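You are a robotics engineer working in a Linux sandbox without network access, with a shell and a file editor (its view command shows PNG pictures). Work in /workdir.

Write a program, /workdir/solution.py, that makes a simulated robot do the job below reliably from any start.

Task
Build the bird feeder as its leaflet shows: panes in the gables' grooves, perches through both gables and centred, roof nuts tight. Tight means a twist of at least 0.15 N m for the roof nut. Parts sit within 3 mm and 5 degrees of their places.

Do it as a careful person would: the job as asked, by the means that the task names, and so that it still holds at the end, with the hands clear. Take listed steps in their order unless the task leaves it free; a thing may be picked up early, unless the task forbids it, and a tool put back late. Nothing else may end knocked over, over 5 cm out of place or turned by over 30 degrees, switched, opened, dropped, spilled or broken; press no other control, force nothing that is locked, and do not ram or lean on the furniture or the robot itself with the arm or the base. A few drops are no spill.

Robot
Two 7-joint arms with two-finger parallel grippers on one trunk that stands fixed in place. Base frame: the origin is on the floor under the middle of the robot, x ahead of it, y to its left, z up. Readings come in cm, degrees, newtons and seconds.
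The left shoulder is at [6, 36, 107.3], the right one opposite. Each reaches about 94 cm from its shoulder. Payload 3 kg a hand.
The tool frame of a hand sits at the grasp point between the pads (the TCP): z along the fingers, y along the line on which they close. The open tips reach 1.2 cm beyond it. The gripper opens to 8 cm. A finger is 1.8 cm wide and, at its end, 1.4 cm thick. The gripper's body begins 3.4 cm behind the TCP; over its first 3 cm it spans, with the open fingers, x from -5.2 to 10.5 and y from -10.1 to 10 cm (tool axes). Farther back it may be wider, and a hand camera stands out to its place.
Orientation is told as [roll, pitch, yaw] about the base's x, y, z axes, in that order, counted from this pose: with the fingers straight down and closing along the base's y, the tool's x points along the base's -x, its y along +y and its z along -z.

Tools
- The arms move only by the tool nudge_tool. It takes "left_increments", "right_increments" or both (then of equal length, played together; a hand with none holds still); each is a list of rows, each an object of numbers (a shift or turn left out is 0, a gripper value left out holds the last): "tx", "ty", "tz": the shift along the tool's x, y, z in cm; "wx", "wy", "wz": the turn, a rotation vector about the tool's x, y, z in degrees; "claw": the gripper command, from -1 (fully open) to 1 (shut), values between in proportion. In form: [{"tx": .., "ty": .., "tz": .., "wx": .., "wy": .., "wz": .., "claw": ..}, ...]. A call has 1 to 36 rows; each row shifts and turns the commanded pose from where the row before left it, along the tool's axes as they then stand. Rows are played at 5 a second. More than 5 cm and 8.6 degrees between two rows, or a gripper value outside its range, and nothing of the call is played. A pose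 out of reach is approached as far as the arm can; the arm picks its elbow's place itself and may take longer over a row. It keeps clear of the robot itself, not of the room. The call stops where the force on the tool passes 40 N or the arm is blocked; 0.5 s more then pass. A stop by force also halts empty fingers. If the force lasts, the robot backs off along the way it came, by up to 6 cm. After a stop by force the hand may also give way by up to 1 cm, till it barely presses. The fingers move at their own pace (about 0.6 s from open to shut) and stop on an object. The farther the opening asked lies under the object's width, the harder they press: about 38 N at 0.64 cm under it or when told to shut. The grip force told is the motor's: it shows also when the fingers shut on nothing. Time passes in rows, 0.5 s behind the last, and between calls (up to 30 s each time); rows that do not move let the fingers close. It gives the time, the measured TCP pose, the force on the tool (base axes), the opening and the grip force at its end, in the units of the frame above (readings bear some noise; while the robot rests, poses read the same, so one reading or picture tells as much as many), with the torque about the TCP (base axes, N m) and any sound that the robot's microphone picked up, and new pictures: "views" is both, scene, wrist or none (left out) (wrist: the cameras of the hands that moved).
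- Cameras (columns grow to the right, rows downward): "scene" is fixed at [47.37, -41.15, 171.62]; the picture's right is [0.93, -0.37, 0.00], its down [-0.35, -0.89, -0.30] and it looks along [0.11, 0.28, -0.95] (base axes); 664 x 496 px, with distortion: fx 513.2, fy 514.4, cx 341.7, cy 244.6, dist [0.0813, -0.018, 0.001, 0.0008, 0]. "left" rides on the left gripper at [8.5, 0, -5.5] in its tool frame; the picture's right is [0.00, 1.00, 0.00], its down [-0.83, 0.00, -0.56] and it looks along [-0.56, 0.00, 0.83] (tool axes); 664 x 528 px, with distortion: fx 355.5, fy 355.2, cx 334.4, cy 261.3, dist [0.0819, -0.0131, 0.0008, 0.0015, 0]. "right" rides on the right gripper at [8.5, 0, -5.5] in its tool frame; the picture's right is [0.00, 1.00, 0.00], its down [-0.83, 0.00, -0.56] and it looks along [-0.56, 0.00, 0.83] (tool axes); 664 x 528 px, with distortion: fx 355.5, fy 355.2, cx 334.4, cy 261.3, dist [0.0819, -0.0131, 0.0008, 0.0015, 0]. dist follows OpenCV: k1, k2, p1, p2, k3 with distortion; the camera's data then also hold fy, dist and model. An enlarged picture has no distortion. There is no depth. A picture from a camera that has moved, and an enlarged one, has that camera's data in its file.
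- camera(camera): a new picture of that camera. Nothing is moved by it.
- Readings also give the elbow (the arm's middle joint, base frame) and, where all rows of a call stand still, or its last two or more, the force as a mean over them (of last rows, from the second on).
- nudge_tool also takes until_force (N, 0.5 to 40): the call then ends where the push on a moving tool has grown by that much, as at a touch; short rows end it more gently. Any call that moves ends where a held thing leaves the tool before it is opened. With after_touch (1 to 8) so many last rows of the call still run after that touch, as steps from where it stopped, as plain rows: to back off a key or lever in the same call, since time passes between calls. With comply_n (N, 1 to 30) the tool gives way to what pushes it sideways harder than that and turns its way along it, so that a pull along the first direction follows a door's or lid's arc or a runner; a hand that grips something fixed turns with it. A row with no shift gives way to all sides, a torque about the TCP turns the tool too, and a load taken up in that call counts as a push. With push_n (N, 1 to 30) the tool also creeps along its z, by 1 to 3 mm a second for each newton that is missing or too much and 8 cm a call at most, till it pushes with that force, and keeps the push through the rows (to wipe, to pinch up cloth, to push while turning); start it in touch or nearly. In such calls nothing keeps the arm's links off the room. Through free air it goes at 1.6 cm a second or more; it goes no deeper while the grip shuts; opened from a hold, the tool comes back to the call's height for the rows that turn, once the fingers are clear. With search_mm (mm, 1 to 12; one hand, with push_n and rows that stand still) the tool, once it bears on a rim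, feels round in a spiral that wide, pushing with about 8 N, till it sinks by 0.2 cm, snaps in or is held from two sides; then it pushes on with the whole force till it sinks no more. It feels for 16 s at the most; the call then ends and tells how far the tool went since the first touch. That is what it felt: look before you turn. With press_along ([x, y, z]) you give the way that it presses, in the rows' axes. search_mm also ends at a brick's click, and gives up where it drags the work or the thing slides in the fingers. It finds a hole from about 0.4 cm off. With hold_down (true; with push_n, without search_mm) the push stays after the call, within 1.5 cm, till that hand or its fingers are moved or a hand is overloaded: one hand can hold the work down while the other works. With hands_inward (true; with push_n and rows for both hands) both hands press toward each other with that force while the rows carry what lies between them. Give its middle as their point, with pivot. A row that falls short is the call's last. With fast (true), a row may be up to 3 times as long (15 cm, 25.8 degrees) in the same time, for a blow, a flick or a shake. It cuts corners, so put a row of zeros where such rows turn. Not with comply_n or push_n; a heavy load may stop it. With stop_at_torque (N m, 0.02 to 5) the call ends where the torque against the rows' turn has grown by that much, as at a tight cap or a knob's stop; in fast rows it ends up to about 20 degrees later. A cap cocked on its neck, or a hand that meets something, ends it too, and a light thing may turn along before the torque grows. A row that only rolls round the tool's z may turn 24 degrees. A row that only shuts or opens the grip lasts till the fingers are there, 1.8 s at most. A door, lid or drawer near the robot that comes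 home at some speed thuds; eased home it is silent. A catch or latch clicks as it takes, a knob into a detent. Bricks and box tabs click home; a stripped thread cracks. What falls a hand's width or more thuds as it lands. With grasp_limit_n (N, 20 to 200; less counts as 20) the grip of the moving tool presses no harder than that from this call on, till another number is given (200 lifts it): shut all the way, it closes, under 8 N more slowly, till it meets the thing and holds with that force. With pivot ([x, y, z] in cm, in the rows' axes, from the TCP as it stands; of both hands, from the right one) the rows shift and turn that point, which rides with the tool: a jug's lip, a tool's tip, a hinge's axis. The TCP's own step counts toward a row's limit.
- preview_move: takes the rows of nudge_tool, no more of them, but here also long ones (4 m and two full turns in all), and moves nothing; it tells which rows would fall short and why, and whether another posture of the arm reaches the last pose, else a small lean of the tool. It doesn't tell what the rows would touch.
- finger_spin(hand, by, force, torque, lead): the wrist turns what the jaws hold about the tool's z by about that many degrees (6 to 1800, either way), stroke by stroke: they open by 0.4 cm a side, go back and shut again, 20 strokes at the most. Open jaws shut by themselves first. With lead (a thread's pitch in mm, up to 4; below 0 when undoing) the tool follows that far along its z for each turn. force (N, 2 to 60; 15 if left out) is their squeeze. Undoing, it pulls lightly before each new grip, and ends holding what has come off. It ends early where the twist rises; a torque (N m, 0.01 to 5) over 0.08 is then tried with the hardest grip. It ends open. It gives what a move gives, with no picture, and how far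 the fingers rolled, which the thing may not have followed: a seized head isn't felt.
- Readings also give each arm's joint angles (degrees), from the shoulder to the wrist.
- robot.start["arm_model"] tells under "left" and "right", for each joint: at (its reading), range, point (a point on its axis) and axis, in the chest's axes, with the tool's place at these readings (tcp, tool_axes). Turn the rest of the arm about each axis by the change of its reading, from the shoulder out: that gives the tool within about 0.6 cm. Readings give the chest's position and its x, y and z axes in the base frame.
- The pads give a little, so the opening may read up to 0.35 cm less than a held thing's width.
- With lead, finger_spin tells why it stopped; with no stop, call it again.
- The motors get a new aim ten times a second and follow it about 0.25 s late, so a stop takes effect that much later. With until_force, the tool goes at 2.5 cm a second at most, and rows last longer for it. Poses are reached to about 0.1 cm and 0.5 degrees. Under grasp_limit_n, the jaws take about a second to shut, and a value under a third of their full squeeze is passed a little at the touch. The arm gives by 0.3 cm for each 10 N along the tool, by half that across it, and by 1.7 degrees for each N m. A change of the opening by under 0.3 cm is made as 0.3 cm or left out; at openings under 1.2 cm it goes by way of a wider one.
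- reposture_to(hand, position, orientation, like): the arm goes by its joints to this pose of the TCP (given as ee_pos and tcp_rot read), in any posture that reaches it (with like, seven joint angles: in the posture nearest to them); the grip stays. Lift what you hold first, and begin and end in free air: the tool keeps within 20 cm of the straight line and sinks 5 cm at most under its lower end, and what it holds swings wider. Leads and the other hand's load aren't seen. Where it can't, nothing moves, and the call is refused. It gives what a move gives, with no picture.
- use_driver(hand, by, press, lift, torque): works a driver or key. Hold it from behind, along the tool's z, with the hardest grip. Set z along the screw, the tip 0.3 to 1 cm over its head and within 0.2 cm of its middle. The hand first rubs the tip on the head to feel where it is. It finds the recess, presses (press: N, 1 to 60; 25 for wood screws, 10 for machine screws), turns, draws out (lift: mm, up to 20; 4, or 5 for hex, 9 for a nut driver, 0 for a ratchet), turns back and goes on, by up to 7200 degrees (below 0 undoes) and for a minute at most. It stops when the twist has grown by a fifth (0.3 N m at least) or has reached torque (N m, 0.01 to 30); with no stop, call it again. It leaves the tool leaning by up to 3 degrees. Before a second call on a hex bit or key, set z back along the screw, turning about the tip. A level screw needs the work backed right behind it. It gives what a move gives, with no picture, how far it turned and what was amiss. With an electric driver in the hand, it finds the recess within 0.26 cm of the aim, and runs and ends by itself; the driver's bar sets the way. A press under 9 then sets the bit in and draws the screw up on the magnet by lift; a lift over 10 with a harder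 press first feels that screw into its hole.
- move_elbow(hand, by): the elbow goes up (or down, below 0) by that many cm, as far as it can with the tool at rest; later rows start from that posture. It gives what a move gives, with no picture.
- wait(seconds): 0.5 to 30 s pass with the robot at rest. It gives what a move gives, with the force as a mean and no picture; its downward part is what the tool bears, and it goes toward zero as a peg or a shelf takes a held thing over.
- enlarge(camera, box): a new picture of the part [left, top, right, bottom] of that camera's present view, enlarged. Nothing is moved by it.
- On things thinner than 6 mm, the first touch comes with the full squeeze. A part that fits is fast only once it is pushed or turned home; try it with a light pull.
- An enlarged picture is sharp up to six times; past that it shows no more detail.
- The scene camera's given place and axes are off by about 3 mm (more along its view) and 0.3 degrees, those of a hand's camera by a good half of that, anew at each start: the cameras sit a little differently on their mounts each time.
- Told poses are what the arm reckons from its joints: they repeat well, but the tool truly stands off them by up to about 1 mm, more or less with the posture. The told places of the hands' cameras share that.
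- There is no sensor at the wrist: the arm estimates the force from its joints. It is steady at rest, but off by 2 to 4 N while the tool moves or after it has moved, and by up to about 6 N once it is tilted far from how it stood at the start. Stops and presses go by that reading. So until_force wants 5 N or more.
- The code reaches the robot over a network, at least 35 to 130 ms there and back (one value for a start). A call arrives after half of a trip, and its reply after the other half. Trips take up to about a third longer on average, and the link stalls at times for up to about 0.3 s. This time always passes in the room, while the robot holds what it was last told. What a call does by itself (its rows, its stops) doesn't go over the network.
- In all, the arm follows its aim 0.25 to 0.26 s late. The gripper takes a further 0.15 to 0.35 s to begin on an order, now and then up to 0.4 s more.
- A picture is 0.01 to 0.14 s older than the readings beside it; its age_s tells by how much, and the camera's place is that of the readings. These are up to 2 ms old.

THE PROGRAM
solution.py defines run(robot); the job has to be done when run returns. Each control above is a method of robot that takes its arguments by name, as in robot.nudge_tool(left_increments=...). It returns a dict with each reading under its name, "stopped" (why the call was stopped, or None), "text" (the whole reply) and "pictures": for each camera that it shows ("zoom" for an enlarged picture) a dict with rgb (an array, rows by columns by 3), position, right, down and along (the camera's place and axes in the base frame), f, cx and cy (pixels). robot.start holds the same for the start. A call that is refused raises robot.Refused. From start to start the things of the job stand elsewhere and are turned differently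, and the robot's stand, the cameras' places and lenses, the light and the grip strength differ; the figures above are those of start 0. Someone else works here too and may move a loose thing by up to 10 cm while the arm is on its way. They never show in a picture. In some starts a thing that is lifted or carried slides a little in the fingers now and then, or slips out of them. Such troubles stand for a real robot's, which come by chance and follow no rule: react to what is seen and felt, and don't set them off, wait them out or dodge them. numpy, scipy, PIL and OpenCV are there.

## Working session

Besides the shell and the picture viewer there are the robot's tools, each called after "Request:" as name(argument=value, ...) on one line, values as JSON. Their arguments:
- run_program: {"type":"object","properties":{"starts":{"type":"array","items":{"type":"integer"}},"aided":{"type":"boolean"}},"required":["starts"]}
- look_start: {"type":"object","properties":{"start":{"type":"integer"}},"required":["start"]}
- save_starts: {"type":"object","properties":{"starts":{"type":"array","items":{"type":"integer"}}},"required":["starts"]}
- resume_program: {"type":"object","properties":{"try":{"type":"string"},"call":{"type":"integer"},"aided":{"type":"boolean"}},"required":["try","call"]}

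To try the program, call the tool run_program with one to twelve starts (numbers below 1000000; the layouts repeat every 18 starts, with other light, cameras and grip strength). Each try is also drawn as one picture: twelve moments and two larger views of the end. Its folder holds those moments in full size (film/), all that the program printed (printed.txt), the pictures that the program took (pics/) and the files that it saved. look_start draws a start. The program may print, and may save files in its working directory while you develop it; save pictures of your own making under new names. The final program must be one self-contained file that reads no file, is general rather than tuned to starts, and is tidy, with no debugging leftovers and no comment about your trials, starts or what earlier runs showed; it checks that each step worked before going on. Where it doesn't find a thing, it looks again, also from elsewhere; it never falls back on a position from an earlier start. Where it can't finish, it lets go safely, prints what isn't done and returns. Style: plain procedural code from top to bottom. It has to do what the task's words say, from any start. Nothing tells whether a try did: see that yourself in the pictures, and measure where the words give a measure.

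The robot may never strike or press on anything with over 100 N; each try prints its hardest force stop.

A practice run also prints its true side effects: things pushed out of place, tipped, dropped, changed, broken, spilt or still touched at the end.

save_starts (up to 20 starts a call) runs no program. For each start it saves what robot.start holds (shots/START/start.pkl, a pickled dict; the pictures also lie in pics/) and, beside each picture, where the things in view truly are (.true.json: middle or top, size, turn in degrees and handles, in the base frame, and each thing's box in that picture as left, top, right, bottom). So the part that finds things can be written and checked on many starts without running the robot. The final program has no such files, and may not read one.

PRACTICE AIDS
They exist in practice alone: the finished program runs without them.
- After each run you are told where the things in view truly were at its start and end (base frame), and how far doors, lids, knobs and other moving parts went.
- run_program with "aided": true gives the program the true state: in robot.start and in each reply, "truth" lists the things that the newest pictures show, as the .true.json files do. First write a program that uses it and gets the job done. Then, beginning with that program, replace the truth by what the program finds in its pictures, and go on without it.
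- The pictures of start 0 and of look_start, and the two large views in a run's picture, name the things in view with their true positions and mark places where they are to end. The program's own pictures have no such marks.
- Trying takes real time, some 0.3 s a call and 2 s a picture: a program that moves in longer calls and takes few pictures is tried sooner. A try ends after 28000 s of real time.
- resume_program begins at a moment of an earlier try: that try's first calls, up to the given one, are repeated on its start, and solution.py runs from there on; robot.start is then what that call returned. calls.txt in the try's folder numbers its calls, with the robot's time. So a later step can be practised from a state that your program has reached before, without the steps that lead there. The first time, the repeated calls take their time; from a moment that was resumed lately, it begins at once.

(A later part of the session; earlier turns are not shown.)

```bash
cd /workdir && cat p/10_geometry.py p/20_vision.py
```

```text
"""Builds the bird feeder of the leaflet.

Things are found by fitting their edges to the pictures of the hand cameras. One hand carries a part to
just before its seat, the other hand's camera measures it against the feeder, and it is slid home under a
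force limit and checked. Lengths are in cm, angles in degrees, poses are 4 x 4 matrices in the base frame.
"""
import cv2
import numpy as np
from scipy.spatial import ConvexHull
from scipy.spatial.transform import Rotation

TABLE = 74.0
HANDS = ('left', 'right')
OTHER = {'left': 'right', 'right': 'left'}
SIDE = {'left': 1, 'right': -1}
RANDOM = np.random.default_rng(0)

STATE = {}      # the robot, its newest readings and what is known of the table
MOUNT = {}      # hand: correction of its camera's pose
WORLD = {}      # thing: pose
HELD = {}       # hand: (thing, its pose in the tool frame)
SEATED = {}     # part: its pose in the frame of the feeder's floor


class Trouble(Exception):
    """A step that did not work."""


# ---------------------------------------------------------------- geometry

def frame(at=(0, 0, 0), turn=(0, 0, 0)):
    """The pose with this position and rotation vector; both may be arrays of many."""
    pose = np.tile(np.eye(4), np.broadcast_shapes(np.shape(at), np.shape(turn))[:-1] + (1, 1))
    pose[..., :3, :3] = Rotation.from_rotvec(np.radians(turn)).as_matrix()
    pose[..., :3, 3] = at
    return pose


def inv(pose):
    return np.linalg.inv(pose)


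def carry(pose, points):
    return points @ np.swapaxes(pose[..., :3, :3], -1, -2) + pose[..., None, :3, 3]


def unit(vectors):
    return vectors / (np.linalg.norm(vectors, axis=-1, keepdims=True) + 1e-12)


def rotation_of(pose):
    return np.degrees(Rotation.from_matrix(pose[:3, :3]).as_rotvec())


def yaw_of(pose):
    return np.degrees(np.arctan2(pose[1, 0], pose[0, 0]))


def wrap(angle):
    return (angle + 180) % 360 - 180


def shifted(pose, by):
    return frame(by) @ pose


def raised(pose, by):
    return shifted(pose, (0, 0, by))


def apart(a, b):
    """Distance and angle between two poses."""
    return np.linalg.norm(a[:3, 3] - b[:3, 3]), np.linalg.norm(rotation_of(inv(a) @ b))


DOWN = frame(turn=(0, 180, 0))      # fingers straight down
HALF_TURN = frame(turn=(0, 0, 180))


# ---------------------------------------------------------------- shapes
# An edge sample is a row of: point, direction, and the signed radius by which a round thing's outline
# stands off its axis. A solid is the list of corners of a convex piece.

def line(a, b, radius=0.0, end_radius=None):
    a, b = np.array(a, float), np.array(b, float)
    count = max(3, int(np.linalg.norm(b - a) / 0.35))
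    part = (np.arange(count)[:, None] + 1) / (count + 1)
    radii = radius + part * (0 if end_radius is None else end_radius - radius)
    return np.hstack([a + (b - a) * part, np.tile(unit(b - a), (count, 1)), radii])


def outline(corners):
    return np.vstack([line(a, b) for a, b in zip(corners, corners[1:] + corners[:1])])


def oblong(x0, x1, y0, y1, z):
    return outline([(x0, y0, z), (x1, y0, z), (x1, y1, z), (x0, y1, z)])


def ring(centre, axis, radius, count=20):
    angle = np.linspace(0, 2 * np.pi, count, endpoint=False)[:, None]
    u, v = np.eye(3)[(axis + 1) % 3], np.eye(3)[(axis + 2) % 3]
    return np.hstack([centre + radius * (np.cos(angle) * u + np.sin(angle) * v),
                      np.cos(angle) * v - np.sin(angle) * u, 0 * angle])


def round_sides(a, b, radius, end_radius=None):
    end_radius = radius if end_radius is None else end_radius
    return np.vstack([line(a, b, radius, end_radius), line(a, b, -radius, -end_radius)])


def cylinder(a, b, radius):
    axis = int(np.argmax(np.abs(np.subtract(b, a))))
    return np.vstack([ring(a, axis, radius, 10)[:, :3], ring(b, axis, radius, 10)[:, :3]])


def prism(profile, axis, half):
    """The corners of a profile that is drawn out along an axis, one face after the other."""
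    return np.array([np.insert(np.array(p, float), axis, end) for end in (-half, half) for p in profile])


def block(x0, x1, y0, y1, z0, z1):
    return prism([(y0, z0), (y1, z0), (y1, z1), (y0, z1)], 0, (x1 - x0) / 2) + ((x0 + x1) / 2, 0, 0)


def prism_edges(corners):
    near, far = (list(face) for face in np.split(corners, 2))
    return np.vstack([outline(near), outline(far)] + [line(a, b) for a, b in zip(near, far)])


def mirrored(half):
    return half + [(-a, b) for a, b in half[::-1]]


def surface(corners, step=0.6):
    """Points all over a convex solid."""
    points = []
    for a, b, c in corners[ConvexHull(corners).simplices]:
        count = int(max(np.linalg.norm(b - a), np.linalg.norm(c - a), np.linalg.norm(c - b)) / step * 2) + 1
        i, j = np.triu_indices(count + 1)
        points.append(a + np.outer(i, b - a) / count + np.outer(count - j, c - a) / count)
    points = np.vstack(points)
    return np.vstack([corners, points[np.unique(np.round(points / step), axis=0, return_index=True)[1]]])


def faces(corners):
    """The planes that bound a convex solid."""
    return np.unique(np.round(ConvexHull(corners).equations, 5), axis=0)


def shape(edges, solids, opaque=True):
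    return {'edges': np.vstack(edges), 'corners': np.vstack(solids),
            'faces': [faces(s) for s in solids] if opaque else [],
            'cloud': np.vstack([surface(s) for s in solids])}


def floor_shape():
    solids = [block(-8.5, 8.5, -5.7, 5.7, 0, 2)]
    edges = [prism_edges(solids[0])]
    for s in (-1, 1):
        edges += [oblong(6.15 * s, 7.45 * s, -4.05, 4.05, 2), oblong(-5.55, 5.55, 4.25 * s, 4.95 * s, 2),
                  round_sides((ROD_X * s, 0, 2), (ROD_X * s, 0, ROD_TOP - 0.1), 0.3),
                  ring((ROD_X * s, 0, ROD_TOP), 2, 0.2, 10)]
        solids.append(cylinder((ROD_X * s, 0, 2), (ROD_X * s, 0, ROD_TOP - 0.1), 0.29))
    return shape(edges, solids)


def ramp_shape():
    solid = prism(mirrored([(1.7, 0), (1.7, 1), (0.6, 2)]), 0, 6)
    return shape([prism_edges(solid)] + [ring((x, 0, 2), 2, 0.38) for x in (-ROD_X, ROD_X)], [solid])


def fence_shape():
    solid = block(-5.5, 5.5, -0.3, 0.3, 0.08, 3.2)
    return shape([prism_edges(solid)], [solid])


def gable_shape():
    ear = [(5.2, 1.1), (7, 1.5), (7.5, 2.1), (7.5, 3.7), (7, 4.3), (5.2, 4.7)]
    edges = [prism_edges(prism(mirrored([(4, 0.08), (4, 1.1)] + ear + [(5.2, 9.55), (0.8, 11.9)]), 1, 0.6))]
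    solids = [prism(mirrored([(5.2, 1.1), (5.2, 9.55), (0.8, 11.9)]), 1, 0.6), block(-4, 4, -0.6, 0.6, 0.08, 1.1)]
    for s in (-1, 1):
        solids.append(prism([(s * x, z) for x, z in ear], 1, 0.6))
        edges += [ring((6.4 * s, y, 2.9), 1, 0.53) for y in (-0.6, 0.6)]
        edges += [line((x * s, 0.6, 3.5), (x * s, 0.6, 10)) for x in (2.4, 2.8)]
    return shape(edges, solids)


def pane_shape():
    solid = prism(mirrored([(6.4, 0), (6.6, 0.28), (6.6, 7)]), 1, 0.15)
    stripes = [line((-5.8, y, z), (5.8, y, z))[::2] for y in (-0.16, 0.16) for z in (5.9, 6.23)]
    return shape([prism_edges(solid)] + stripes, [solid], opaque=False)


def perch_shape():
    edges = [round_sides((-9, 0, 0), (9, 0, 0), 0.45)]
    solid = [cylinder((-9, 0, 0), (9, 0, 0), 0.44), cylinder((-9.5, 0, 0), (9.5, 0, 0), 0.29)]
    for s in (-1, 1):
        edges += [round_sides((9 * s, 0, 0), (9.5 * s, 0, 0), 0.45, 0.3), ring((9.5 * s, 0, 0), 0, 0.3)]
    return shape(edges, [np.vstack(solid)])


def roof_shape():
    half = [(0.9, 3.17), (7.06, 0), (7.38, 0.48), (0.9, 3.96), (0.9, 5.2)]
    solids = [block(-9.5, 9.5, -0.9, 0.9, 3.17, 5.2)]
    solids += [prism([(s * y, z) for y, z in half[:4]], 0, 9.5) for s in (-1, 1)]
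    holes = [ring((x, 0, 5.2), 2, 0.38) for x in (-ROD_X, ROD_X)]
    return shape([prism_edges(prism(mirrored(half), 0, 9.5))] + holes, solids)


def bar_shape():
    solids = [block(-5.5, 5.5, -0.8, 0.8, 0, 0.8), cylinder((-1.1, 0, 3.7), (1.1, 0, 3.7), 0.3)]
    edges = [prism_edges(solids[0])]
    for s in (-1, 1):
        edges += [ring((ROD_X * s, 0, 0.8), 2, 0.39), round_sides((1.1 * s, 0, 0.9), (1.1 * s, 0, 2.8), 0.3)]
        solids.append(cylinder((1.1 * s, 0, 0.8), (1.1 * s, 0, 3.7), 0.29))
    return shape(edges, solids)


def nut_shape():
    edges = [ring((0, 0, 1.9), 2, 1.05, 48), ring((0, 0, 1.9), 2, 0.335), ring((0, 0, 0.6), 2, 1.1, 24),
             ring((0, 0, 0), 2, 0.73), round_sides((0, 0, 0.6), (0, 0, 1.8), 1.1),
             round_sides((0, 0, 0), (0, 0, 0.6), 0.73)]
    return shape(edges, [cylinder((0, 0, 0.6), (0, 0, 1.9), 1.08), cylinder((0, 0, 0), (0, 0, 0.6), 0.72)])


def rack_shape():
    solids = [block(-13.95, 13.95, -6, 6, 0, 0.6)]
    for name, x in RACK_SLOTS.items():
        half, top = {'fence': (0.35, 1.5), 'pane': (0.2, 3), 'gable': (0.65, 1.5)}[name.split()[0]]
        solids += [block(x + s * half, x + s * (half + 0.5), -3.1, 3.1, 0.6, top) for s in (-1, 1)]
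    return shape([prism_edges(solids[0])], solids)


def rest_shape():
    solids = [block(x - 0.6, x + 0.6, y0, y1, 0, 1.7) for x in (-6, 6)
              for y0, y1 in ((-3.4, -2.6), (-1.6, 1.6), (2.6, 3.4))] + [block(-5.4, 5.4, -0.6, 0.6, 0, 0.5)]
    return shape([prism_edges(s) for s in solids], solids)


ROD_X, ROD_TOP = 4.4, 16.57
RACK_SLOTS = {'fence 1': -12.42, 'fence 2': -8.22, 'pane 1': -3.71, 'pane 2': 0.92, 'gable 1': 6.36, 'gable 2': 12.3}
SHAPES = {'floor': floor_shape(), 'ramp': ramp_shape(), 'fence': fence_shape(), 'gable': gable_shape(),
          'pane': pane_shape(), 'perch': perch_shape(), 'roof': roof_shape(), 'bar': bar_shape(),
          'nut': nut_shape(), 'rack': rack_shape(), 'rest': rest_shape()}


def kind_of(name):
    return name.split()[0]


def shape_of(name):
    return SHAPES[kind_of(name)]


def hand_boxes(opening):
    """The hand as boxes (x0, x1, y0, y1, z0, z1) in the tool frame: fingers, body, wrist, then the camera."""
    y = opening / 2
    return np.array([(-0.9, 0.9, y, y + 1.45, -0.9, 1.2), (-0.9, 0.9, -y - 1.45, -y, -0.9, 1.2),
                     (-1.1, 1.1, y + 0.5, y + 2.7, -3.4, -0.9), (-1.1, 1.1, -y - 2.7, -y - 0.5, -3.4, -0.9),
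                     (-1.8, 1.8, -9.75, 9.75, -3.9, -3.4), (-1.9, 1.9, -10.3, 10.3, -5.5, -3.9),
                     (-2.3, 2.3, -10.3, 10.3, -7.5, -5.5), (-3.2, 3.2, -10.3, 10.3, -15, -7.5),
                     (-4.5, 4.5, -4.5, 4.5, -24, -10.3), (-5.2, -2.9, -1.6, 1.6, -8.2, -4.6),
                     (3, 7.6, -0.5, 0.5, -9.5, -6.6), (7.5, 10.7, -1.2, 1.2, -8.4, -5)])


CAMERA_AT = np.array([8.5, 0, -5.5])
CAMERA_TILT = 34.2
HAND_POINTS = np.vstack([surface(block(*box), 1.4) for box in np.vstack([hand_boxes(1)[:2], hand_boxes(8)])])


# ---------------------------------------------------------------- fitting shapes to pictures
# A body is a rigid group whose pose is sought: (names, pivot, spread). The spread tells how far it may be
# off, as shifts along and turns about the pivot's axes.

def pixels(picture, local):
    """Where points that are given in the camera's frame lie in its picture."""
    return local[..., :2] / np.maximum(local[..., 2:], 0.5) * picture['f'] + (picture['cx'], picture['cy'])


def project(picture, edges, to_camera):
    """Pixel, unit normal and place in the camera's frame of each edge sample."""
    local = carry(to_camera, edges[:, :3])
    along = edges[:, 3:6] @ np.swapaxes(to_camera[..., :3, :3], -1, -2)
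    across = unit(np.cross(along, local))
    local = local + across * edges[:, 6:]
    return pixels(picture, local), unit(across[..., :2]), local


def inside(picture, spots, border=3):
    height, width = picture['rgb'].shape[:2]
    return np.all((spots > border) & (spots < (width - 1 - border, height - 1 - border)), axis=-1)


def lookup(image, spots):
    rows = np.clip(np.rint(spots[..., 1]), 0, image.shape[0] - 1).astype(int)
    return image[rows, np.clip(np.rint(spots[..., 0]), 0, image.shape[1] - 1).astype(int)]


def behind(points, eye, pose, solids, margin):
    """Which points the convex solids, grown by the margin, hide from the eye."""
    back = inv(pose)
    points, eye = carry(back, points), carry(back, eye[None])
    hidden = np.zeros(len(points), bool)
    for planes in solids:
        height = points @ planes[:, :3].T + planes[:, 3] - margin
        rise = (eye - points) @ planes[:, :3].T + 1e-9
        cross = -height / rise
        hidden |= np.where(rise < 0, cross, 0).max(axis=1).clip(0) < np.where(rise > 0, cross, 1).min(axis=1).clip(0, 1)
    return hidden


def in_sight(picture, points, poses, name=None):
    """Which points are in the picture and hidden neither by a thing nor by a hand."""
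    eye = picture['pose'][:3, 3]
    local = carry(inv(picture['pose']), points)
    seen = inside(picture, pixels(picture, local)) & (local[:, 2] > 2)
    blinds = [(pose, shape_of(other)['faces'], -0.02 if other == name else 0.02) for other, pose in poses.items()]
    for blind in blinds + picture['blinds']:
        seen[seen] = ~behind(points[seen], eye, *blind)
    return seen


def visible_edges(picture, name, poses):
    edges = shape_of(name)['edges']
    local = project(picture, edges, inv(picture['pose']) @ poses[name])[2]
    steep = np.abs(np.sum(unit(local) * (edges[:, 3:6] @ (inv(picture['pose']) @ poses[name])[:3, :3].T), axis=1))
    return edges[in_sight(picture, carry(picture['pose'], local), poses, name) & (steep < 0.97)]


def moved_edges(edges, pose):
    return np.hstack([carry(pose, edges[:, :3]), edges[:, 3:6] @ pose[:3, :3].T, edges[:, 6:]])


def edge_field(picture, blur):
    """The direction of the picture's edges as a doubled angle, weak and strong ones alike."""
    gx, gy = (cv2.Sobel(picture['smooth'], cv2.CV_32F, *order, scale=1 / 8) for order in ((1, 0), (0, 1)))
    field = np.dstack([(gx * gx - gy * gy).sum(axis=2), (2 * gx * gy).sum(axis=2)])
    return cv2.GaussianBlur(field / (np.linalg.norm(field, axis=2, keepdims=True) + 25), (0, 0), max(blur, 0.7))


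def agreement(picture, edges, poses, blur):
    """How well the edges lie on the picture's for each of many poses; blur is in cm."""
    edges = edges[::len(edges) // 220 + 1]
    spots, normal, local = project(picture, edges, inv(picture['pose']) @ poses)
    field = lookup(edge_field(picture, blur * picture['f'] / max(np.median(local[0, :, 2]), 5)), spots)
    nx, ny = normal[..., 0], normal[..., 1]
    return np.mean((field[..., 0] * (nx * nx - ny * ny) + field[..., 1] * 2 * nx * ny) * inside(picture, spots), axis=-1)


def rough_offset(pictures, body, poses):
    """The body's most likely offset, from random trials in a shrinking range."""
    names, pivot, spread = body
    views = [(p, np.vstack([moved_edges(visible_edges(p, n, poses), inv(pivot) @ poses[n]) for n in names]))
             for p in pictures]
    views = [(p, edges) for p, edges in views if len(edges) > 10]
    best = np.zeros((1, 6))
    for width, count in ((1, 900), (0.4, 450), (0.15, 300)) if views else ():
        trials = best[RANDOM.integers(len(best), size=count)] + RANDOM.normal(size=(count, 6)) * spread * width
        trials[:len(best)] = best
        moves = pivot @ frame(trials[:, :3], trials[:, 3:])
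        score = sum(agreement(p, edges, moves, 0.03 + 0.2 * width * max(spread[:3])) * len(edges) ** 0.5
                    for p, edges in views)
        best = trials[np.argsort(-score * (1 - 0.005 * np.sum((trials / spread) ** 2, axis=1)))[:5]]
    return best[0]


def nearest_edges(picture, spots, normal, reach):
    """For each spot the offset along its normal to the best edge within reach (pixels), and its strength."""
    steps = np.arange(-reach - 2, reach + 2.01, 0.5)
    profile = 0
    for aside in (-2, 0, 2):
        at = (spots + aside * normal[:, ::-1] * (1, -1))[:, None] + normal[:, None] * steps[:, None]
        profile = profile + cv2.remap(picture['smooth'], at.astype(np.float32), None, cv2.INTER_CUBIC,
                                      borderMode=cv2.BORDER_REPLICATE) / 3
    slope = np.linalg.norm(profile[:, 2:] - profile[:, :-2], axis=2)
    before, here, after, steps = slope[:, :-2], slope[:, 1:-1], slope[:, 2:], steps[2:-2]
    merit = np.where((here >= before) & (here > after), np.sqrt(here) * np.exp(-1.5 * (steps / reach) ** 2), 0)
    pick = np.arange(len(spots)), merit.argmax(axis=1)
    bend = np.minimum(before[pick] - 2 * here[pick] + after[pick], -1e-6)
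    offset = steps[pick[1]] + np.clip(0.25 * (before[pick] - after[pick]) / bend, -0.5, 0.5)
    return offset, np.where(merit[pick] > 0, here[pick], 0)


def match_edges(picture, name, poses, reach):
    """A thing's visible edge samples with the picture's edge that each belongs to and its weight."""
    edges = visible_edges(picture, name, poses)
    if len(edges) < 3:
        return None
    spots, normal, local = project(picture, edges, inv(picture['pose']) @ poses[name])
    scale = picture['f'] / np.median(local[:, 2])
    offset, strength = nearest_edges(picture, spots, normal, max(reach * scale, 2))
    return {'edges': edges, 'spots': spots + normal * offset[:, None], 'normal': normal,
            'weight': np.clip((strength - 2) / 6, 0, 1), 'hit': (np.abs(offset) < max(0.04 * scale, 0.9)) & (strength > 3.5)}


def fit(pictures, bodies, start=None):
    """Fits the bodies to the pictures; the camera of each station may be off by its picture's sway.

    Gives the poses of all things, the share of each thing's edges that was found, and the cameras' offsets.
    """
    start = dict(WORLD if start is None else start)
    bodies = [(names, pivot, np.array(spread, float)) for names, pivot, spread in bodies]
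    sways = {p['station']: p['sway'] for p in pictures}
    slots = {station: len(bodies) + i for i, station in enumerate(sways)}
    spread = np.concatenate([body[2] for body in bodies] + [np.repeat(sway, 3) for sway in sways.values()])
    offsets = np.zeros((len(spread) // 6, 6))
    offsets[:len(bodies)] = [rough_offset(pictures, body, start) for body in bodies]

    def placed():
        moves, poses = frame(offsets[:, :3], offsets[:, 3:]), dict(start)
        for move, (names, pivot, _) in zip(moves, bodies):
            poses.update({name: pivot @ move @ inv(pivot) @ start[name] for name in names})
        return poses, [dict(p, pose=p['pose'] @ moves[slots[p['station']]]) for p in pictures], moves

    for reach in (0.25, 0.18, 0.12, 0.08, 0.08):
        poses, views, moves = placed()
        matches = [(v, b, name, match_edges(view, name, poses, reach))
                   for v, view in enumerate(views) for b, body in enumerate(bodies) for name in body[0]]
        matches = [match for match in matches if match[3]]
        for _ in range(3):
            poses, views, moves = placed()
            stiffness, pull = np.diag(spread ** -2), -offsets.ravel() / spread ** 2
            for v, b, name, match in matches:
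                to_camera = inv(views[v]['pose'])
                spots, _, local = project(views[v], match['edges'], to_camera @ poses[name])
                miss = np.sum((match['spots'] - spots) * match['normal'], axis=1) * local[:, 2] / views[v]['f']
                way = np.column_stack([match['normal'], -np.sum(match['normal'] * local[:, :2], axis=1) / local[:, 2]])
                axes = to_camera @ bodies[b][1] @ moves[b]
                change = np.zeros((len(miss),) + offsets.shape)
                change[:, b] = np.hstack([way @ axes[:3, :3], np.radians(np.cross(local - axes[:3, 3], way) @ axes[:3, :3])])
                change[:, slots[views[v]['station']]] = -np.hstack([way, np.radians(np.cross(local, way))])
                change = change.reshape(len(miss), -1)
                weight = match['weight'] / (1 + (miss / (reach / 4)) ** 2) / 0.05 ** 2
                stiffness += change.T @ (change * weight[:, None])
                pull += change.T @ (miss * weight)
            offsets += np.linalg.solve(stiffness, pull).reshape(-1, 6)
    poses, views, moves = placed()
    found = {}
    for name in (name for body in bodies for name in body[0]):
        hits = np.concatenate([[]] + [match['hit'] for _, _, other, match in matches if other == name])
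        found[name] = hits.sum() / max(len(hits), 30)
    return poses, found, {station: moves[slot] for station, slot in slots.items()}


# ---------------------------------------------------------------- finding things on the table

CELL = 0.5
GRID = np.stack(np.meshgrid(np.arange(38, 104, CELL), np.arange(-72, 36, CELL), [TABLE], indexing='ij'), -1)[:, :, 0]

# Hue against the table's, as the logarithms of red and of blue over green.
HUES = {'floor': (0.34, -0.53), 'ramp': (0.37, -0.6), 'gable': (0.37, -0.57), 'perch': (0.42, -0.5),
        'roof': (0.8, -0.35), 'bar': (0.14, -0.21), 'nut': (0.28, -0.85), 'fence': (-0.2, -0.07),
        'pane': (0, -0.2), 'rack': (0.15, -0.32), 'rest': (0.18, -0.32)}


def hue_map(picture):
    """The hue of each pixel against that of the table."""
    level = np.log(picture['smooth'] + 8)
    hue = level[..., [0, 2]] - level[..., [1]]
    spots = pixels(picture, carry(inv(picture['pose']), GRID.reshape(-1, 3)))
    samples = lookup(hue, spots[inside(picture, spots)])
    blueness = samples[:, 1] - samples[:, 0]
    return hue - np.median(samples[blueness > np.percentile(blueness, 95) - 0.1], axis=0)


def map_table(pictures):
    """Notes the outline of the table top."""
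    bare = np.zeros(GRID.shape[:2], np.uint8)
    for picture in pictures:
        spots = pixels(picture, carry(inv(picture['pose']), GRID))
        bare |= inside(picture, spots) & (np.linalg.norm(lookup(picture['hue'], spots), axis=-1) < 0.1)
    count, labels, stats, _ = cv2.connectedComponentsWithStats(cv2.morphologyEx(bare, cv2.MORPH_OPEN, np.ones((3, 3))))
    if count < 2 or stats[1:, 4].max() < 1500:
        raise Trouble('the table is not seen')
    top = np.zeros_like(bare)
    cv2.fillConvexPoly(top, cv2.convexHull(cv2.findNonZero(np.uint8(labels == 1 + stats[1:, 4].argmax()))), 1)
    STATE['top'] = top > 0
    STATE['rim'] = cv2.distanceTransform(top, cv2.DIST_L2, 5) * CELL


def map_clutter(pictures):
    """Notes what stands on the table and has no part in the job, and the leaflets that lean behind it."""
    bare, covered = np.zeros((2,) + GRID.shape[:2], bool)
    for picture in pictures:
        seen = in_sight(picture, GRID.reshape(-1, 3), WORLD).reshape(bare.shape)
        plain = np.linalg.norm(lookup(picture['hue'], pixels(picture, carry(inv(picture['pose']), GRID))), axis=-1) < 0.13
        bare |= seen & plain
        covered |= seen & ~plain
    clutter = cv2.morphologyEx(np.uint8(covered & ~bare & (STATE['rim'] > 1)), cv2.MORPH_OPEN, np.ones((6, 6))) > 0
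    clutter = [GRID[::2, ::2][clutter[::2, ::2]] + (0, 0, z) for z in (0.5, 3, 5.5, 8.3)]
    back_edge = GRID[np.nonzero(STATE['top'])[0].max(), ::3]
    STATE['clutter'] = np.vstack(clutter + [back_edge + (0.5 + 0.45 * z, 0, z) for z in np.arange(0, 30, 1.5)])


def colour_map(picture, name):
    """How well each pixel's hue suits the thing; what belongs to known things counts less."""
    suits = np.exp(-np.sum((np.maximum(picture['hue'], -0.9) - HUES[kind_of(name)]) ** 2, axis=-1) / 0.16 ** 2)
    for corners in picture['fingers']:
        cv2.fillConvexPoly(suits, cv2.convexHull(np.rint(pixels(picture, corners)).astype(np.int32)), 0)
    taken = np.zeros(suits.shape, np.uint8)
    for other, pose in WORLD.items():
        corners = shape_of(other)['corners'][:8 if other == 'floor' else None]
        spots = pixels(picture, carry(inv(picture['pose']) @ pose, corners))
        cv2.fillConvexPoly(taken, cv2.convexHull(np.rint(spots).astype(np.int32)), 1)
    return np.pad(np.where(taken, 0.25 * suits, suits)[1:-1, 1:-1], 1).astype(np.float32)


def likely_poses(group, pictures):
    """The best few poses for a group, each with the share of it that has the right hue there.

    The group maps names to poses in a frame that lies on the table top.
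    """
    above = {'pose': raised(DOWN, 200), 'f': 1, 'cx': 9, 'cy': 9, 'rgb': np.zeros((19, 19)), 'blinds': []}
    edges = np.vstack([moved_edges(visible_edges(above, name, group), pose) for name, pose in group.items()])
    marks = {}
    for name, pose in group.items():
        cloud = carry(pose, shape_of(name)['cloud'])
        cloud = cloud[in_sight(above, cloud, group, name) & (cloud[:, 2] < 8)]
        middle = pose[:3, 3] if kind_of(name) == 'perch' else cloud.mean(axis=0)
        marks[name] = (0.85 * cloud + 0.15 * middle)[RANDOM.permutation(len(cloud))[:36 // len(group)]]
    every = np.vstack(list(marks.values()))
    stride = 1 if np.ptp(every[:, :2], axis=0).min() < 6 else 2
    cells = GRID[::stride, ::stride][STATE['top'][::stride, ::stride]]
    turns = frame(turn=np.outer(np.arange(0, 360, np.clip(25 * stride / np.abs(every[:, :2]).max(), 4, 30)), (0, 0, 1)))
    found = []
    for picture in pictures:
        to_camera, suits = inv(picture['pose']), {name: colour_map(picture, name) for name in group}
        wide = cv2.dilate(np.max(list(suits.values()), axis=0), np.ones((int(picture['f'] / 25) | 1,) * 2))
        near = cells[lookup(wide, pixels(picture, carry(to_camera, cells + (0, 0, every[:, 2].mean())))) > 0.3]
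        if not len(near):
            continue
        centres = carry(to_camera, near)[:, None]
        colour = np.array([sum(lookup(suits[name], pixels(picture, centres + carry(turn, some) @ to_camera[:3, :3].T)).sum(axis=1)
                               for name, some in marks.items()) for turn in turns]) / len(every)
        best = np.unravel_index(np.argsort(-colour, axis=None)[:4000], colour.shape)
        poses = frame(near[best[1]]) @ turns[best[0]]
        found += zip(agreement(picture, edges, poses, 0.2 * stride) * (0.2 + colour[best]), colour[best], poses)
    found.sort(key=lambda entry: -entry[0])
    chosen = []
    for score, colour, pose in found[:2000]:
        if len(chosen) < 3 and score > 0.5 * found[0][0] and all(apart(pose, other)[0] > 1.2 for _, other in chosen):
            chosen.append((colour, pose))
    return chosen
```

```bash
cd /workdir && cat p/30_motion.py p/tail.py mk.py
```

```text
# ---------------------------------------------------------------- moving

def reading(hand, what):
    return STATE['reading'][f'{hand}_{what}']


def tool(hand):
    pose = frame(reading(hand, 'ee_pos'))
    pose[:3, :3] = Rotation.from_euler('xyz', reading(hand, 'tcp_rot'), degrees=True).as_matrix()
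    return pose @ DOWN


def call(control, **arguments):
    reply = getattr(STATE['robot'], control)(**arguments)
    STATE['reading'].update(reply)
    for hand, (name, grip) in HELD.items():
        WORLD[name] = tool(hand) @ grip
    return reply


def shoulder(hand):
    return np.array([6, 36 * SIDE[hand], 0]) + STATE['reading']['chest position']


def posture(hand, poses):
    """With the elbow up: the wrist's distance from the shoulder, its bearing, and the last joint's angle."""
    fingers = poses[..., :3, 2]
    flange = poses[..., :3, 3] - 21.04 * fingers - shoulder(hand)
    forearm = unit(flange)
    for _ in range(4):
        out = unit(forearm - fingers * np.sum(forearm * fingers, axis=-1, keepdims=True))
        wrist = flange - 8.8 * out
        stretch = np.linalg.norm(wrist, axis=-1)
        bend = np.arccos(np.clip((stretch ** 2 + 39.28 ** 2 - 32.66 ** 2) / (2 * 39.28 * stretch), -1, 1))
        slope = np.arcsin(wrist[..., 2] / stretch) - bend - np.radians(12.1)
        forearm = unit(wrist * (1, 1, 0)) * np.cos(slope)[..., None] + np.multiply.outer(np.sin(slope), (0, 0, 1))
    twist = np.degrees(np.arctan2(-np.sum(out * poses[..., :3, 1], axis=-1), -np.sum(out * poses[..., :3, 0], axis=-1)))
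    return stretch, np.degrees(np.arctan2(wrist[..., 1], wrist[..., 0])), wrap(SIDE[hand] * twist + 45) - 45


def strain(hand, poses):
    """Zero where the arm reaches a pose with ease, growing toward its limits, infinite beyond them."""
    stretch, _, twist = posture(hand, poses)
    twist = np.abs(twist + 45)
    cost = np.maximum(stretch - 68.5, 0) ** 2 + np.maximum(twist - 145, 0) / 4
    return np.where((stretch < 71.3) & (stretch > 24) & (twist < 161), cost, np.inf)


def within_reach(hand, pose):
    """The pose, drawn in toward the shoulder as far as the arm needs it."""
    excess = max(posture(hand, pose)[0] - 71.3, 0)
    return shifted(pose, 1.1 * excess * unit((shoulder(hand) - pose[:3, 3]) * (1, 1, 0)))


def lean_and_yaw(pose):
    axis = np.cross((0, 0, -1), pose[:3, 2])
    lean = unit(axis) * np.degrees(np.arctan2(np.linalg.norm(axis), -pose[2, 2]))
    return lean, yaw_of(frame(turn=-lean) @ pose @ DOWN)


def way(hand, start, goal, step=4.5):
    """Poses on a straight line that set off and arrive gently; the wrist turns the way it has room for."""
    (lean, yaw), (goal_lean, goal_yaw) = lean_and_yaw(start), lean_and_yaw(goal)
    turn = wrap(goal_yaw - yaw)
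    if abs(turn) > 15:
        _, bearing, twist = posture(hand, np.array([start, goal]))
        expected = SIDE[hand] * (twist[1] - twist[0]) + bearing[1] - bearing[0]
        turn = expected + wrap(turn - expected)
    angle = np.hypot(turn, np.linalg.norm(goal_lean - lean))
    count = int(1.3 * max(apart(start, goal)[0] / step, angle / 8)) + 2
    speed = np.minimum(np.minimum(np.arange(count), np.arange(count)[::-1]) + 0.5, count / 4.5)
    part = (np.cumsum(speed) / speed.sum())[:, None]
    return list(frame(start[:3, 3] + part * (goal[:3, 3] - start[:3, 3]), lean + part * (goal_lean - lean))
                @ frame(turn=(yaw + part * turn) * (0, 0, 1)) @ DOWN)


def play(hand, poses, opening=None, **options):
    """Takes the hand through the poses; tells whether it was stopped on the way."""
    rows = []
    for before, after in zip([tool(hand)] + poses, poses):
        step = inv(before) @ after
        values = map(float, np.concatenate([step[:3, 3], rotation_of(step)]))
        rows.append(dict(zip(('tx', 'ty', 'tz', 'wx', 'wy', 'wz'), values)))
    if opening is not None:
        rows[0]['claw'] = 1 - opening / 4
    return any(call('nudge_tool', **{f'{hand}_increments': rows[first:first + 36]}, **options)['stopped']
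               for first in range(0, len(rows), 36))


def glide(hand, goal, step=2.0, **options):
    return play(hand, way(hand, tool(hand), goal, step) + [goal], **options)


def set_opening(hand, opening):
    call('nudge_tool', **{f'{hand}_increments': [{'claw': 1 - opening / 4}]})


def settle(hand, goal, back=(0, 0, 0.4), tolerance=0.045):
    """Brings the hand exactly to a pose close by; a step back and in again overcomes the joints' friction."""
    for _ in range(3):
        distance, angle = apart(tool(hand), goal)
        if distance < tolerance and angle < 0.25:
            return
        aside = shifted(goal, back) @ frame(turn=(0, 0, 1.5 * (angle >= 0.25)))
        play(hand, way(hand, tool(hand), aside, 1) + [goal] * 3)


def obstacles(leave_out=(), poses=None):
    poses = WORLD if poses is None else poses
    return np.vstack([STATE['clutter']] + [carry(pose, shape_of(name)['cloud'])
                                           for name, pose in poses.items() if name not in leave_out])


def clearance(pose, opening, points, approach=(0, 0, 12)):
    """The least room between the hand and the points while it comes in to a pose from the given offset."""
    points = points[np.linalg.norm(points[:, :2] - pose[:2, 3] - np.divide(approach[:2], 2), axis=1)
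                    < 14 + np.linalg.norm(approach[:2]) / 2]
    room = 3.0
    for part in (0, 0.1, 0.3, 0.5, 0.75, 1):
        local = carry(inv(shifted(pose, np.multiply(approach, part))), points)
        local = local[np.all((local > (-8, -13, -26)) & (local < (14, 13, 4)), axis=1)]
        for box in hand_boxes(opening):
            room = np.maximum(box[::2] - local, local - box[1::2]).max(axis=1).min(initial=room)
    return room


def height_needed(hand, poses):
    """The height of the TCP from which the hand and its load pass over everything along the poses."""
    name, grip = HELD.get(hand, (None, None))
    riders = [name] + (list(SEATED) if name == 'floor' else [])
    points = obstacles(riders)
    heights = np.full(GRID.shape[:2], TABLE, np.float32)
    cells = np.clip(np.rint((points[:, :2] - GRID[0, 0, :2]) / CELL).astype(int), 0, np.array(heights.shape) - 1)
    np.maximum.at(heights, tuple(cells.T), points[:, 2])
    heights = cv2.dilate(heights, cv2.getStructuringElement(cv2.MORPH_ELLIPSE, (7, 7)))
    body = HAND_POINTS if name is None else np.vstack([HAND_POINTS, carry(grip, shape_of(name)['cloud'])])
    body = carry(np.array(poses), body)
    below = lookup(heights, ((body[..., :2] - GRID[0, 0, :2]) / CELL)[..., ::-1])
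    return np.max(below - body[..., 2] + np.array(poses)[:, 2:3, 3]) + 1.5


def travel(hand, goal, opening=None):
    """Up, over everything and down to the goal."""
    start, step = tool(hand), 3.0 if hand in HELD else 4.5
    height = height_needed(hand, [start] + way(hand, start, goal, 2))
    corners = [start] + [within_reach(hand, raised(pose, max(height - pose[2, 3], 0))) for pose in (start, goal)] + [goal]
    poses = []
    for a, b in zip(corners, corners[1:]):
        if max(apart(a, b)) > 0.01:
            poses += way(hand, a, b, step)
    poses = [within_reach(hand, pose) for pose in poses] + [goal] * 2
    if play(hand, poses, opening):
        raise Trouble(f'the {hand} hand was stopped on its way')
    if apart(tool(hand), goal)[0] > 0.6 or apart(tool(hand), goal)[1] > 2.5:
        raise Trouble(f'the {hand} hand did not get to its goal')


def park(hand):
    home = frame((44, 36 if hand == 'left' else -56, 106), (0, 0, -30 * SIDE[hand])) @ DOWN
    if apart(tool(hand), home)[0] > 3:
        travel(hand, home, opening=None if hand in HELD else 8)


# ---------------------------------------------------------------- looking

def camera_pose(hand):
    at_mount = frame(CAMERA_AT, (0, -CAMERA_TILT, 0)) @ frame(turn=(0, 0, 90))
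    return tool(hand) @ at_mount


def snapshot(hand, points=None, sway=(0.1, 0.12)):
    """A picture of the hand's camera without distortion, enlarged to what shows the points."""
    lens = STATE['robot'].start['pictures'][hand]
    size = np.array(lens['rgb'].shape[1::-1])
    corner, span = np.zeros(2), size
    if points is not None:
        spots = np.clip(pixels(lens, carry(inv(camera_pose(hand)), points)), 0, size)
        span = size * np.clip(np.max((np.ptp(spots, axis=0) * 1.08 + 24) / size), 1 / 4, 1)
        corner = np.clip((spots.min(axis=0) + spots.max(axis=0) - span) / 2, 0, size - span)
    picture = dict(call('enlarge', camera=hand, box=[int(v) for v in (*corner, *(corner + span))])['pictures']['zoom'])
    pose = camera_pose(hand)
    pose[:3, :3] = Rotation.from_matrix(np.column_stack([picture['right'], picture['down'], picture['along']])).as_matrix()
    pose = pose @ MOUNT.get(hand, np.eye(4))
    boxes = {h: [block(*box) for box in hand_boxes(reading(h, 'finger_gap'))[:5 if h == hand else None]] for h in HANDS}
    return dict(picture, pose=pose, station=(hand, STATE['reading']['t']), sway=sway if hand in MOUNT else (0.15, 0.2),
                smooth=cv2.GaussianBlur(picture['rgb'].astype(np.float32), (0, 0), 0.9),
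                blinds=[(tool(h), [faces(box) for box in boxes[h]], 0.06) for h in HANDS],
                fingers=[carry(inv(pose) @ tool(hand), box) for box in boxes[hand][:4]])


def corners_of(names):
    return np.vstack([carry(WORLD[name], shape_of(name)['corners']) for name in names])


def viewpoint(target, bearing, elevation, distance):
    """The tool's pose from which its camera, at that bearing and elevation from the target, looks at it."""
    pose = frame(target, (0, 0, bearing + 180)) @ frame(turn=(0, elevation - 90, 0)) @ frame((0, 0, distance))
    return pose @ frame(turn=(0, CAMERA_TILT, 0)) @ DOWN @ frame(-CAMERA_AT)



# ======== development only ========
import pickle as _pk, time as _time, traceback as _tb
np.set_printoptions(precision=2, suppress=True, linewidth=220)
_N = {'fit': 0, 'call': 0}
_SAVE = {}
def _t(): return f"[{STATE['reading']['t']:.0f}s c{_N['call']}]"
def _p(T): return f"{T[:3,3]} {rotation_of(T)}"
def _wrap(name, after=None, before=None):
    f = globals()[name]
    def g(*a, **k):
        c = before(*a, **k) if before else None
        r = f(*a, **k)
        if after: after(r, c, *a, **k)
        return r
    globals()[name] = g
def _overlay(pic, names, poses, sways):
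    im = np.zeros((528, 664, 3), np.uint8); h, w = pic['rgb'].shape[:2]; im[:h, :w] = pic['rgb'][:528, :664, ::-1]
    v = dict(pic, pose=pic['pose'] @ sways[pic['station']])
    for n in names:
        m = match_edges(v, n, poses, .08)
        if m:
            for u, ok in zip(project(v, m['edges'], inv(v['pose']) @ poses[n])[0], m['hit']):
                cv2.circle(im, (int(round(u[0])), int(round(u[1]))), 1, (0, 255, 0) if ok else (0, 0, 255), -1)
    return im
def _fit_after(r, c, pictures, bodies, start=None):
    poses, found, sways = r; st = WORLD if start is None else start
    if start is not None and 'hue' in pictures[0] and _N.get('quiet', 1): return
    _N['fit'] += 1
    print(_t(), f"  fit{_N['fit']}", ' | '.join(f"{b[0][0]} q{found[b[0][0]]:.2f} d{_p(inv(b[1]) @ poses[b[0][0]] @ inv(st[b[0][0]]) @ b[1])}" for b in bodies),
          'sway', *[f"{np.linalg.norm(s[:3,3]):.2f}/{np.linalg.norm(rotation_of(s)):.2f}" for s in sways.values()])
    cv2.imwrite(f"fit{_N['fit']:03d}.jpg", np.hstack([_overlay(p, [n for b in bodies for n in b[0]], poses, sways) for p in pictures]))
    _pk.dump(([{k: v for k, v in p.items() if k not in ('smooth', 'hue')} for p in pictures], bodies, dict(st)), open(f"fit{_N['fit']:03d}.pkl", 'wb'))
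def _call_after(r, c, control, **k):
    _N['call'] += 1
    if 'truth' in r: _N['truth'] = r['truth']
    heard = [l for l in r['text'].split('\n') if 'heard' in l or 'short' in l or 'left the' in l or 'slip' in l]
    if r.get('stopped') or heard: print(_t(), '  !', control, r.get('stopped'), heard)
    if control == 'finger_spin': print(r['text'][:300], '...', r['text'][-500:])
def _mark(label):
    def b(*a, **k):
        print(_t(), label, *[x for x in a if isinstance(x, str)])
    return b
def _checkpoint(*a, **k):
    print(_t(), '== install', *a)
    _pk.dump(dict(STATE={k: v for k, v in STATE.items() if k not in ('robot', 'reading')}, MOUNT=MOUNT, WORLD=WORLD, SEATED=SEATED, HELD=HELD, call=_N['call'], step=a[0]), open(f"state_{a[0].replace(' ','')}.pkl", 'wb'))
_wrap('fit', _fit_after); _wrap('call', _call_after)
_wrap('survey', lambda r, c: print(_t(), 'survey', *[f"{n}:({T[0,3]:.1f},{T[1,3]:.1f},{yaw_of(T):.0f})" for n, T in WORLD.items() if n in ('floor', 'rack', 'rest', 'roof', 'ramp', 'bar', 'nut 1', 'nut 2')]))
_wrap('choose_site', lambda r, c: print(_t(), 'site', _p(r)))
_wrap('calibrate', lambda r, c, h: print(_t(), 'mount', h, _p(MOUNT[h])))
_wrap('take', lambda r, c, n, ch: print(_t(), '  took', n, 'gap', reading(ch['hand'], 'finger_gap'), reading(ch['hand'], 'grasp_force')),
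      lambda n, ch: print(_t(), 'take', n, ch['hand'], f"cost {ch['cost']:.1f}", 'grip', ch['grip'][:3, 3], 'lean/yaw', *[np.round(x) for x in lean_and_yaw(WORLD[n] @ ch['take'])], 'stretch/q7', np.round(posture(ch['hand'], WORLD[n] @ ch['take']), 1)[[0, 2]]))
_wrap('put_down', lambda r, c, h, p: print(_t(), '  put', _p(p)))
_wrap('slide_home', lambda r, c, h, s: print(_t(), f'  slid: left {r:.2f}', 'F', reading(h, 'force'), 'off', (inv(WORLD['floor'] @ s) @ WORLD[HELD[h][0]])[:3, 3], 'q7', reading(h, 'joint angles')[6], f"pred {posture(h, tool(h))[2]:.0f}"))
_wrap('check_seat', lambda r, c, n, s, h: print(_t(), '  seat', n, _p(r)))
_wrap('install', None, _checkpoint)
_run = run
def run(robot):
    t0 = _time.process_time()
    try:
        _run(robot) if not _RESUME else _resume(robot)
    except Exception:
        print(_tb.format_exc()[-900:])
    print('cpu', round(_time.process_time() - t0), 'end', _t())
def _resume(robot):
    d = _pk.loads(_RESUME)
    STATE.update(d['STATE'], robot=robot, reading=dict(d['start'], **robot.start)); _N['call'] = d['call']
    robot.start.setdefault('pictures', {}).update(d['start']['pictures'])
    for k in ('MOUNT', 'WORLD', 'SEATED', 'HELD'): globals()[k].update(d[k])
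    for name in STEPS[STEPS.index(d['step']):]:
        install(name)
_RESUME = None
import sys,glob,pickle
core=''.join(open(f).read() for f in sorted(glob.glob('/workdir/p/[0-9]*.py')))
open('/workdir/core.py','w').write(core)
out=core
if 'final' not in sys.argv:
    out+=open('/workdir/p/tail.py').read()
    for a in sys.argv[1:]:
        if a.endswith('.pkl'):
            d=pickle.load(open(a,'rb'));st=pickle.load(open('/workdir/shots/0/start.pkl','rb'))
            for p in st['pictures'].values(): p['rgb']=p['rgb'][...,:0]
            d['start']={k:st[k] for k in ('pictures','chest position')};out+=f'_RESUME = {pickle.dumps(d)!r}\n';print('resume at call',d['call'],d['step'])
        elif a.endswith('.py'): out+=open(a).read()
open('/workdir/solution.py','w').write(out)
compile(out,'s','exec');print(len(core.split('\n')),'lines')
```

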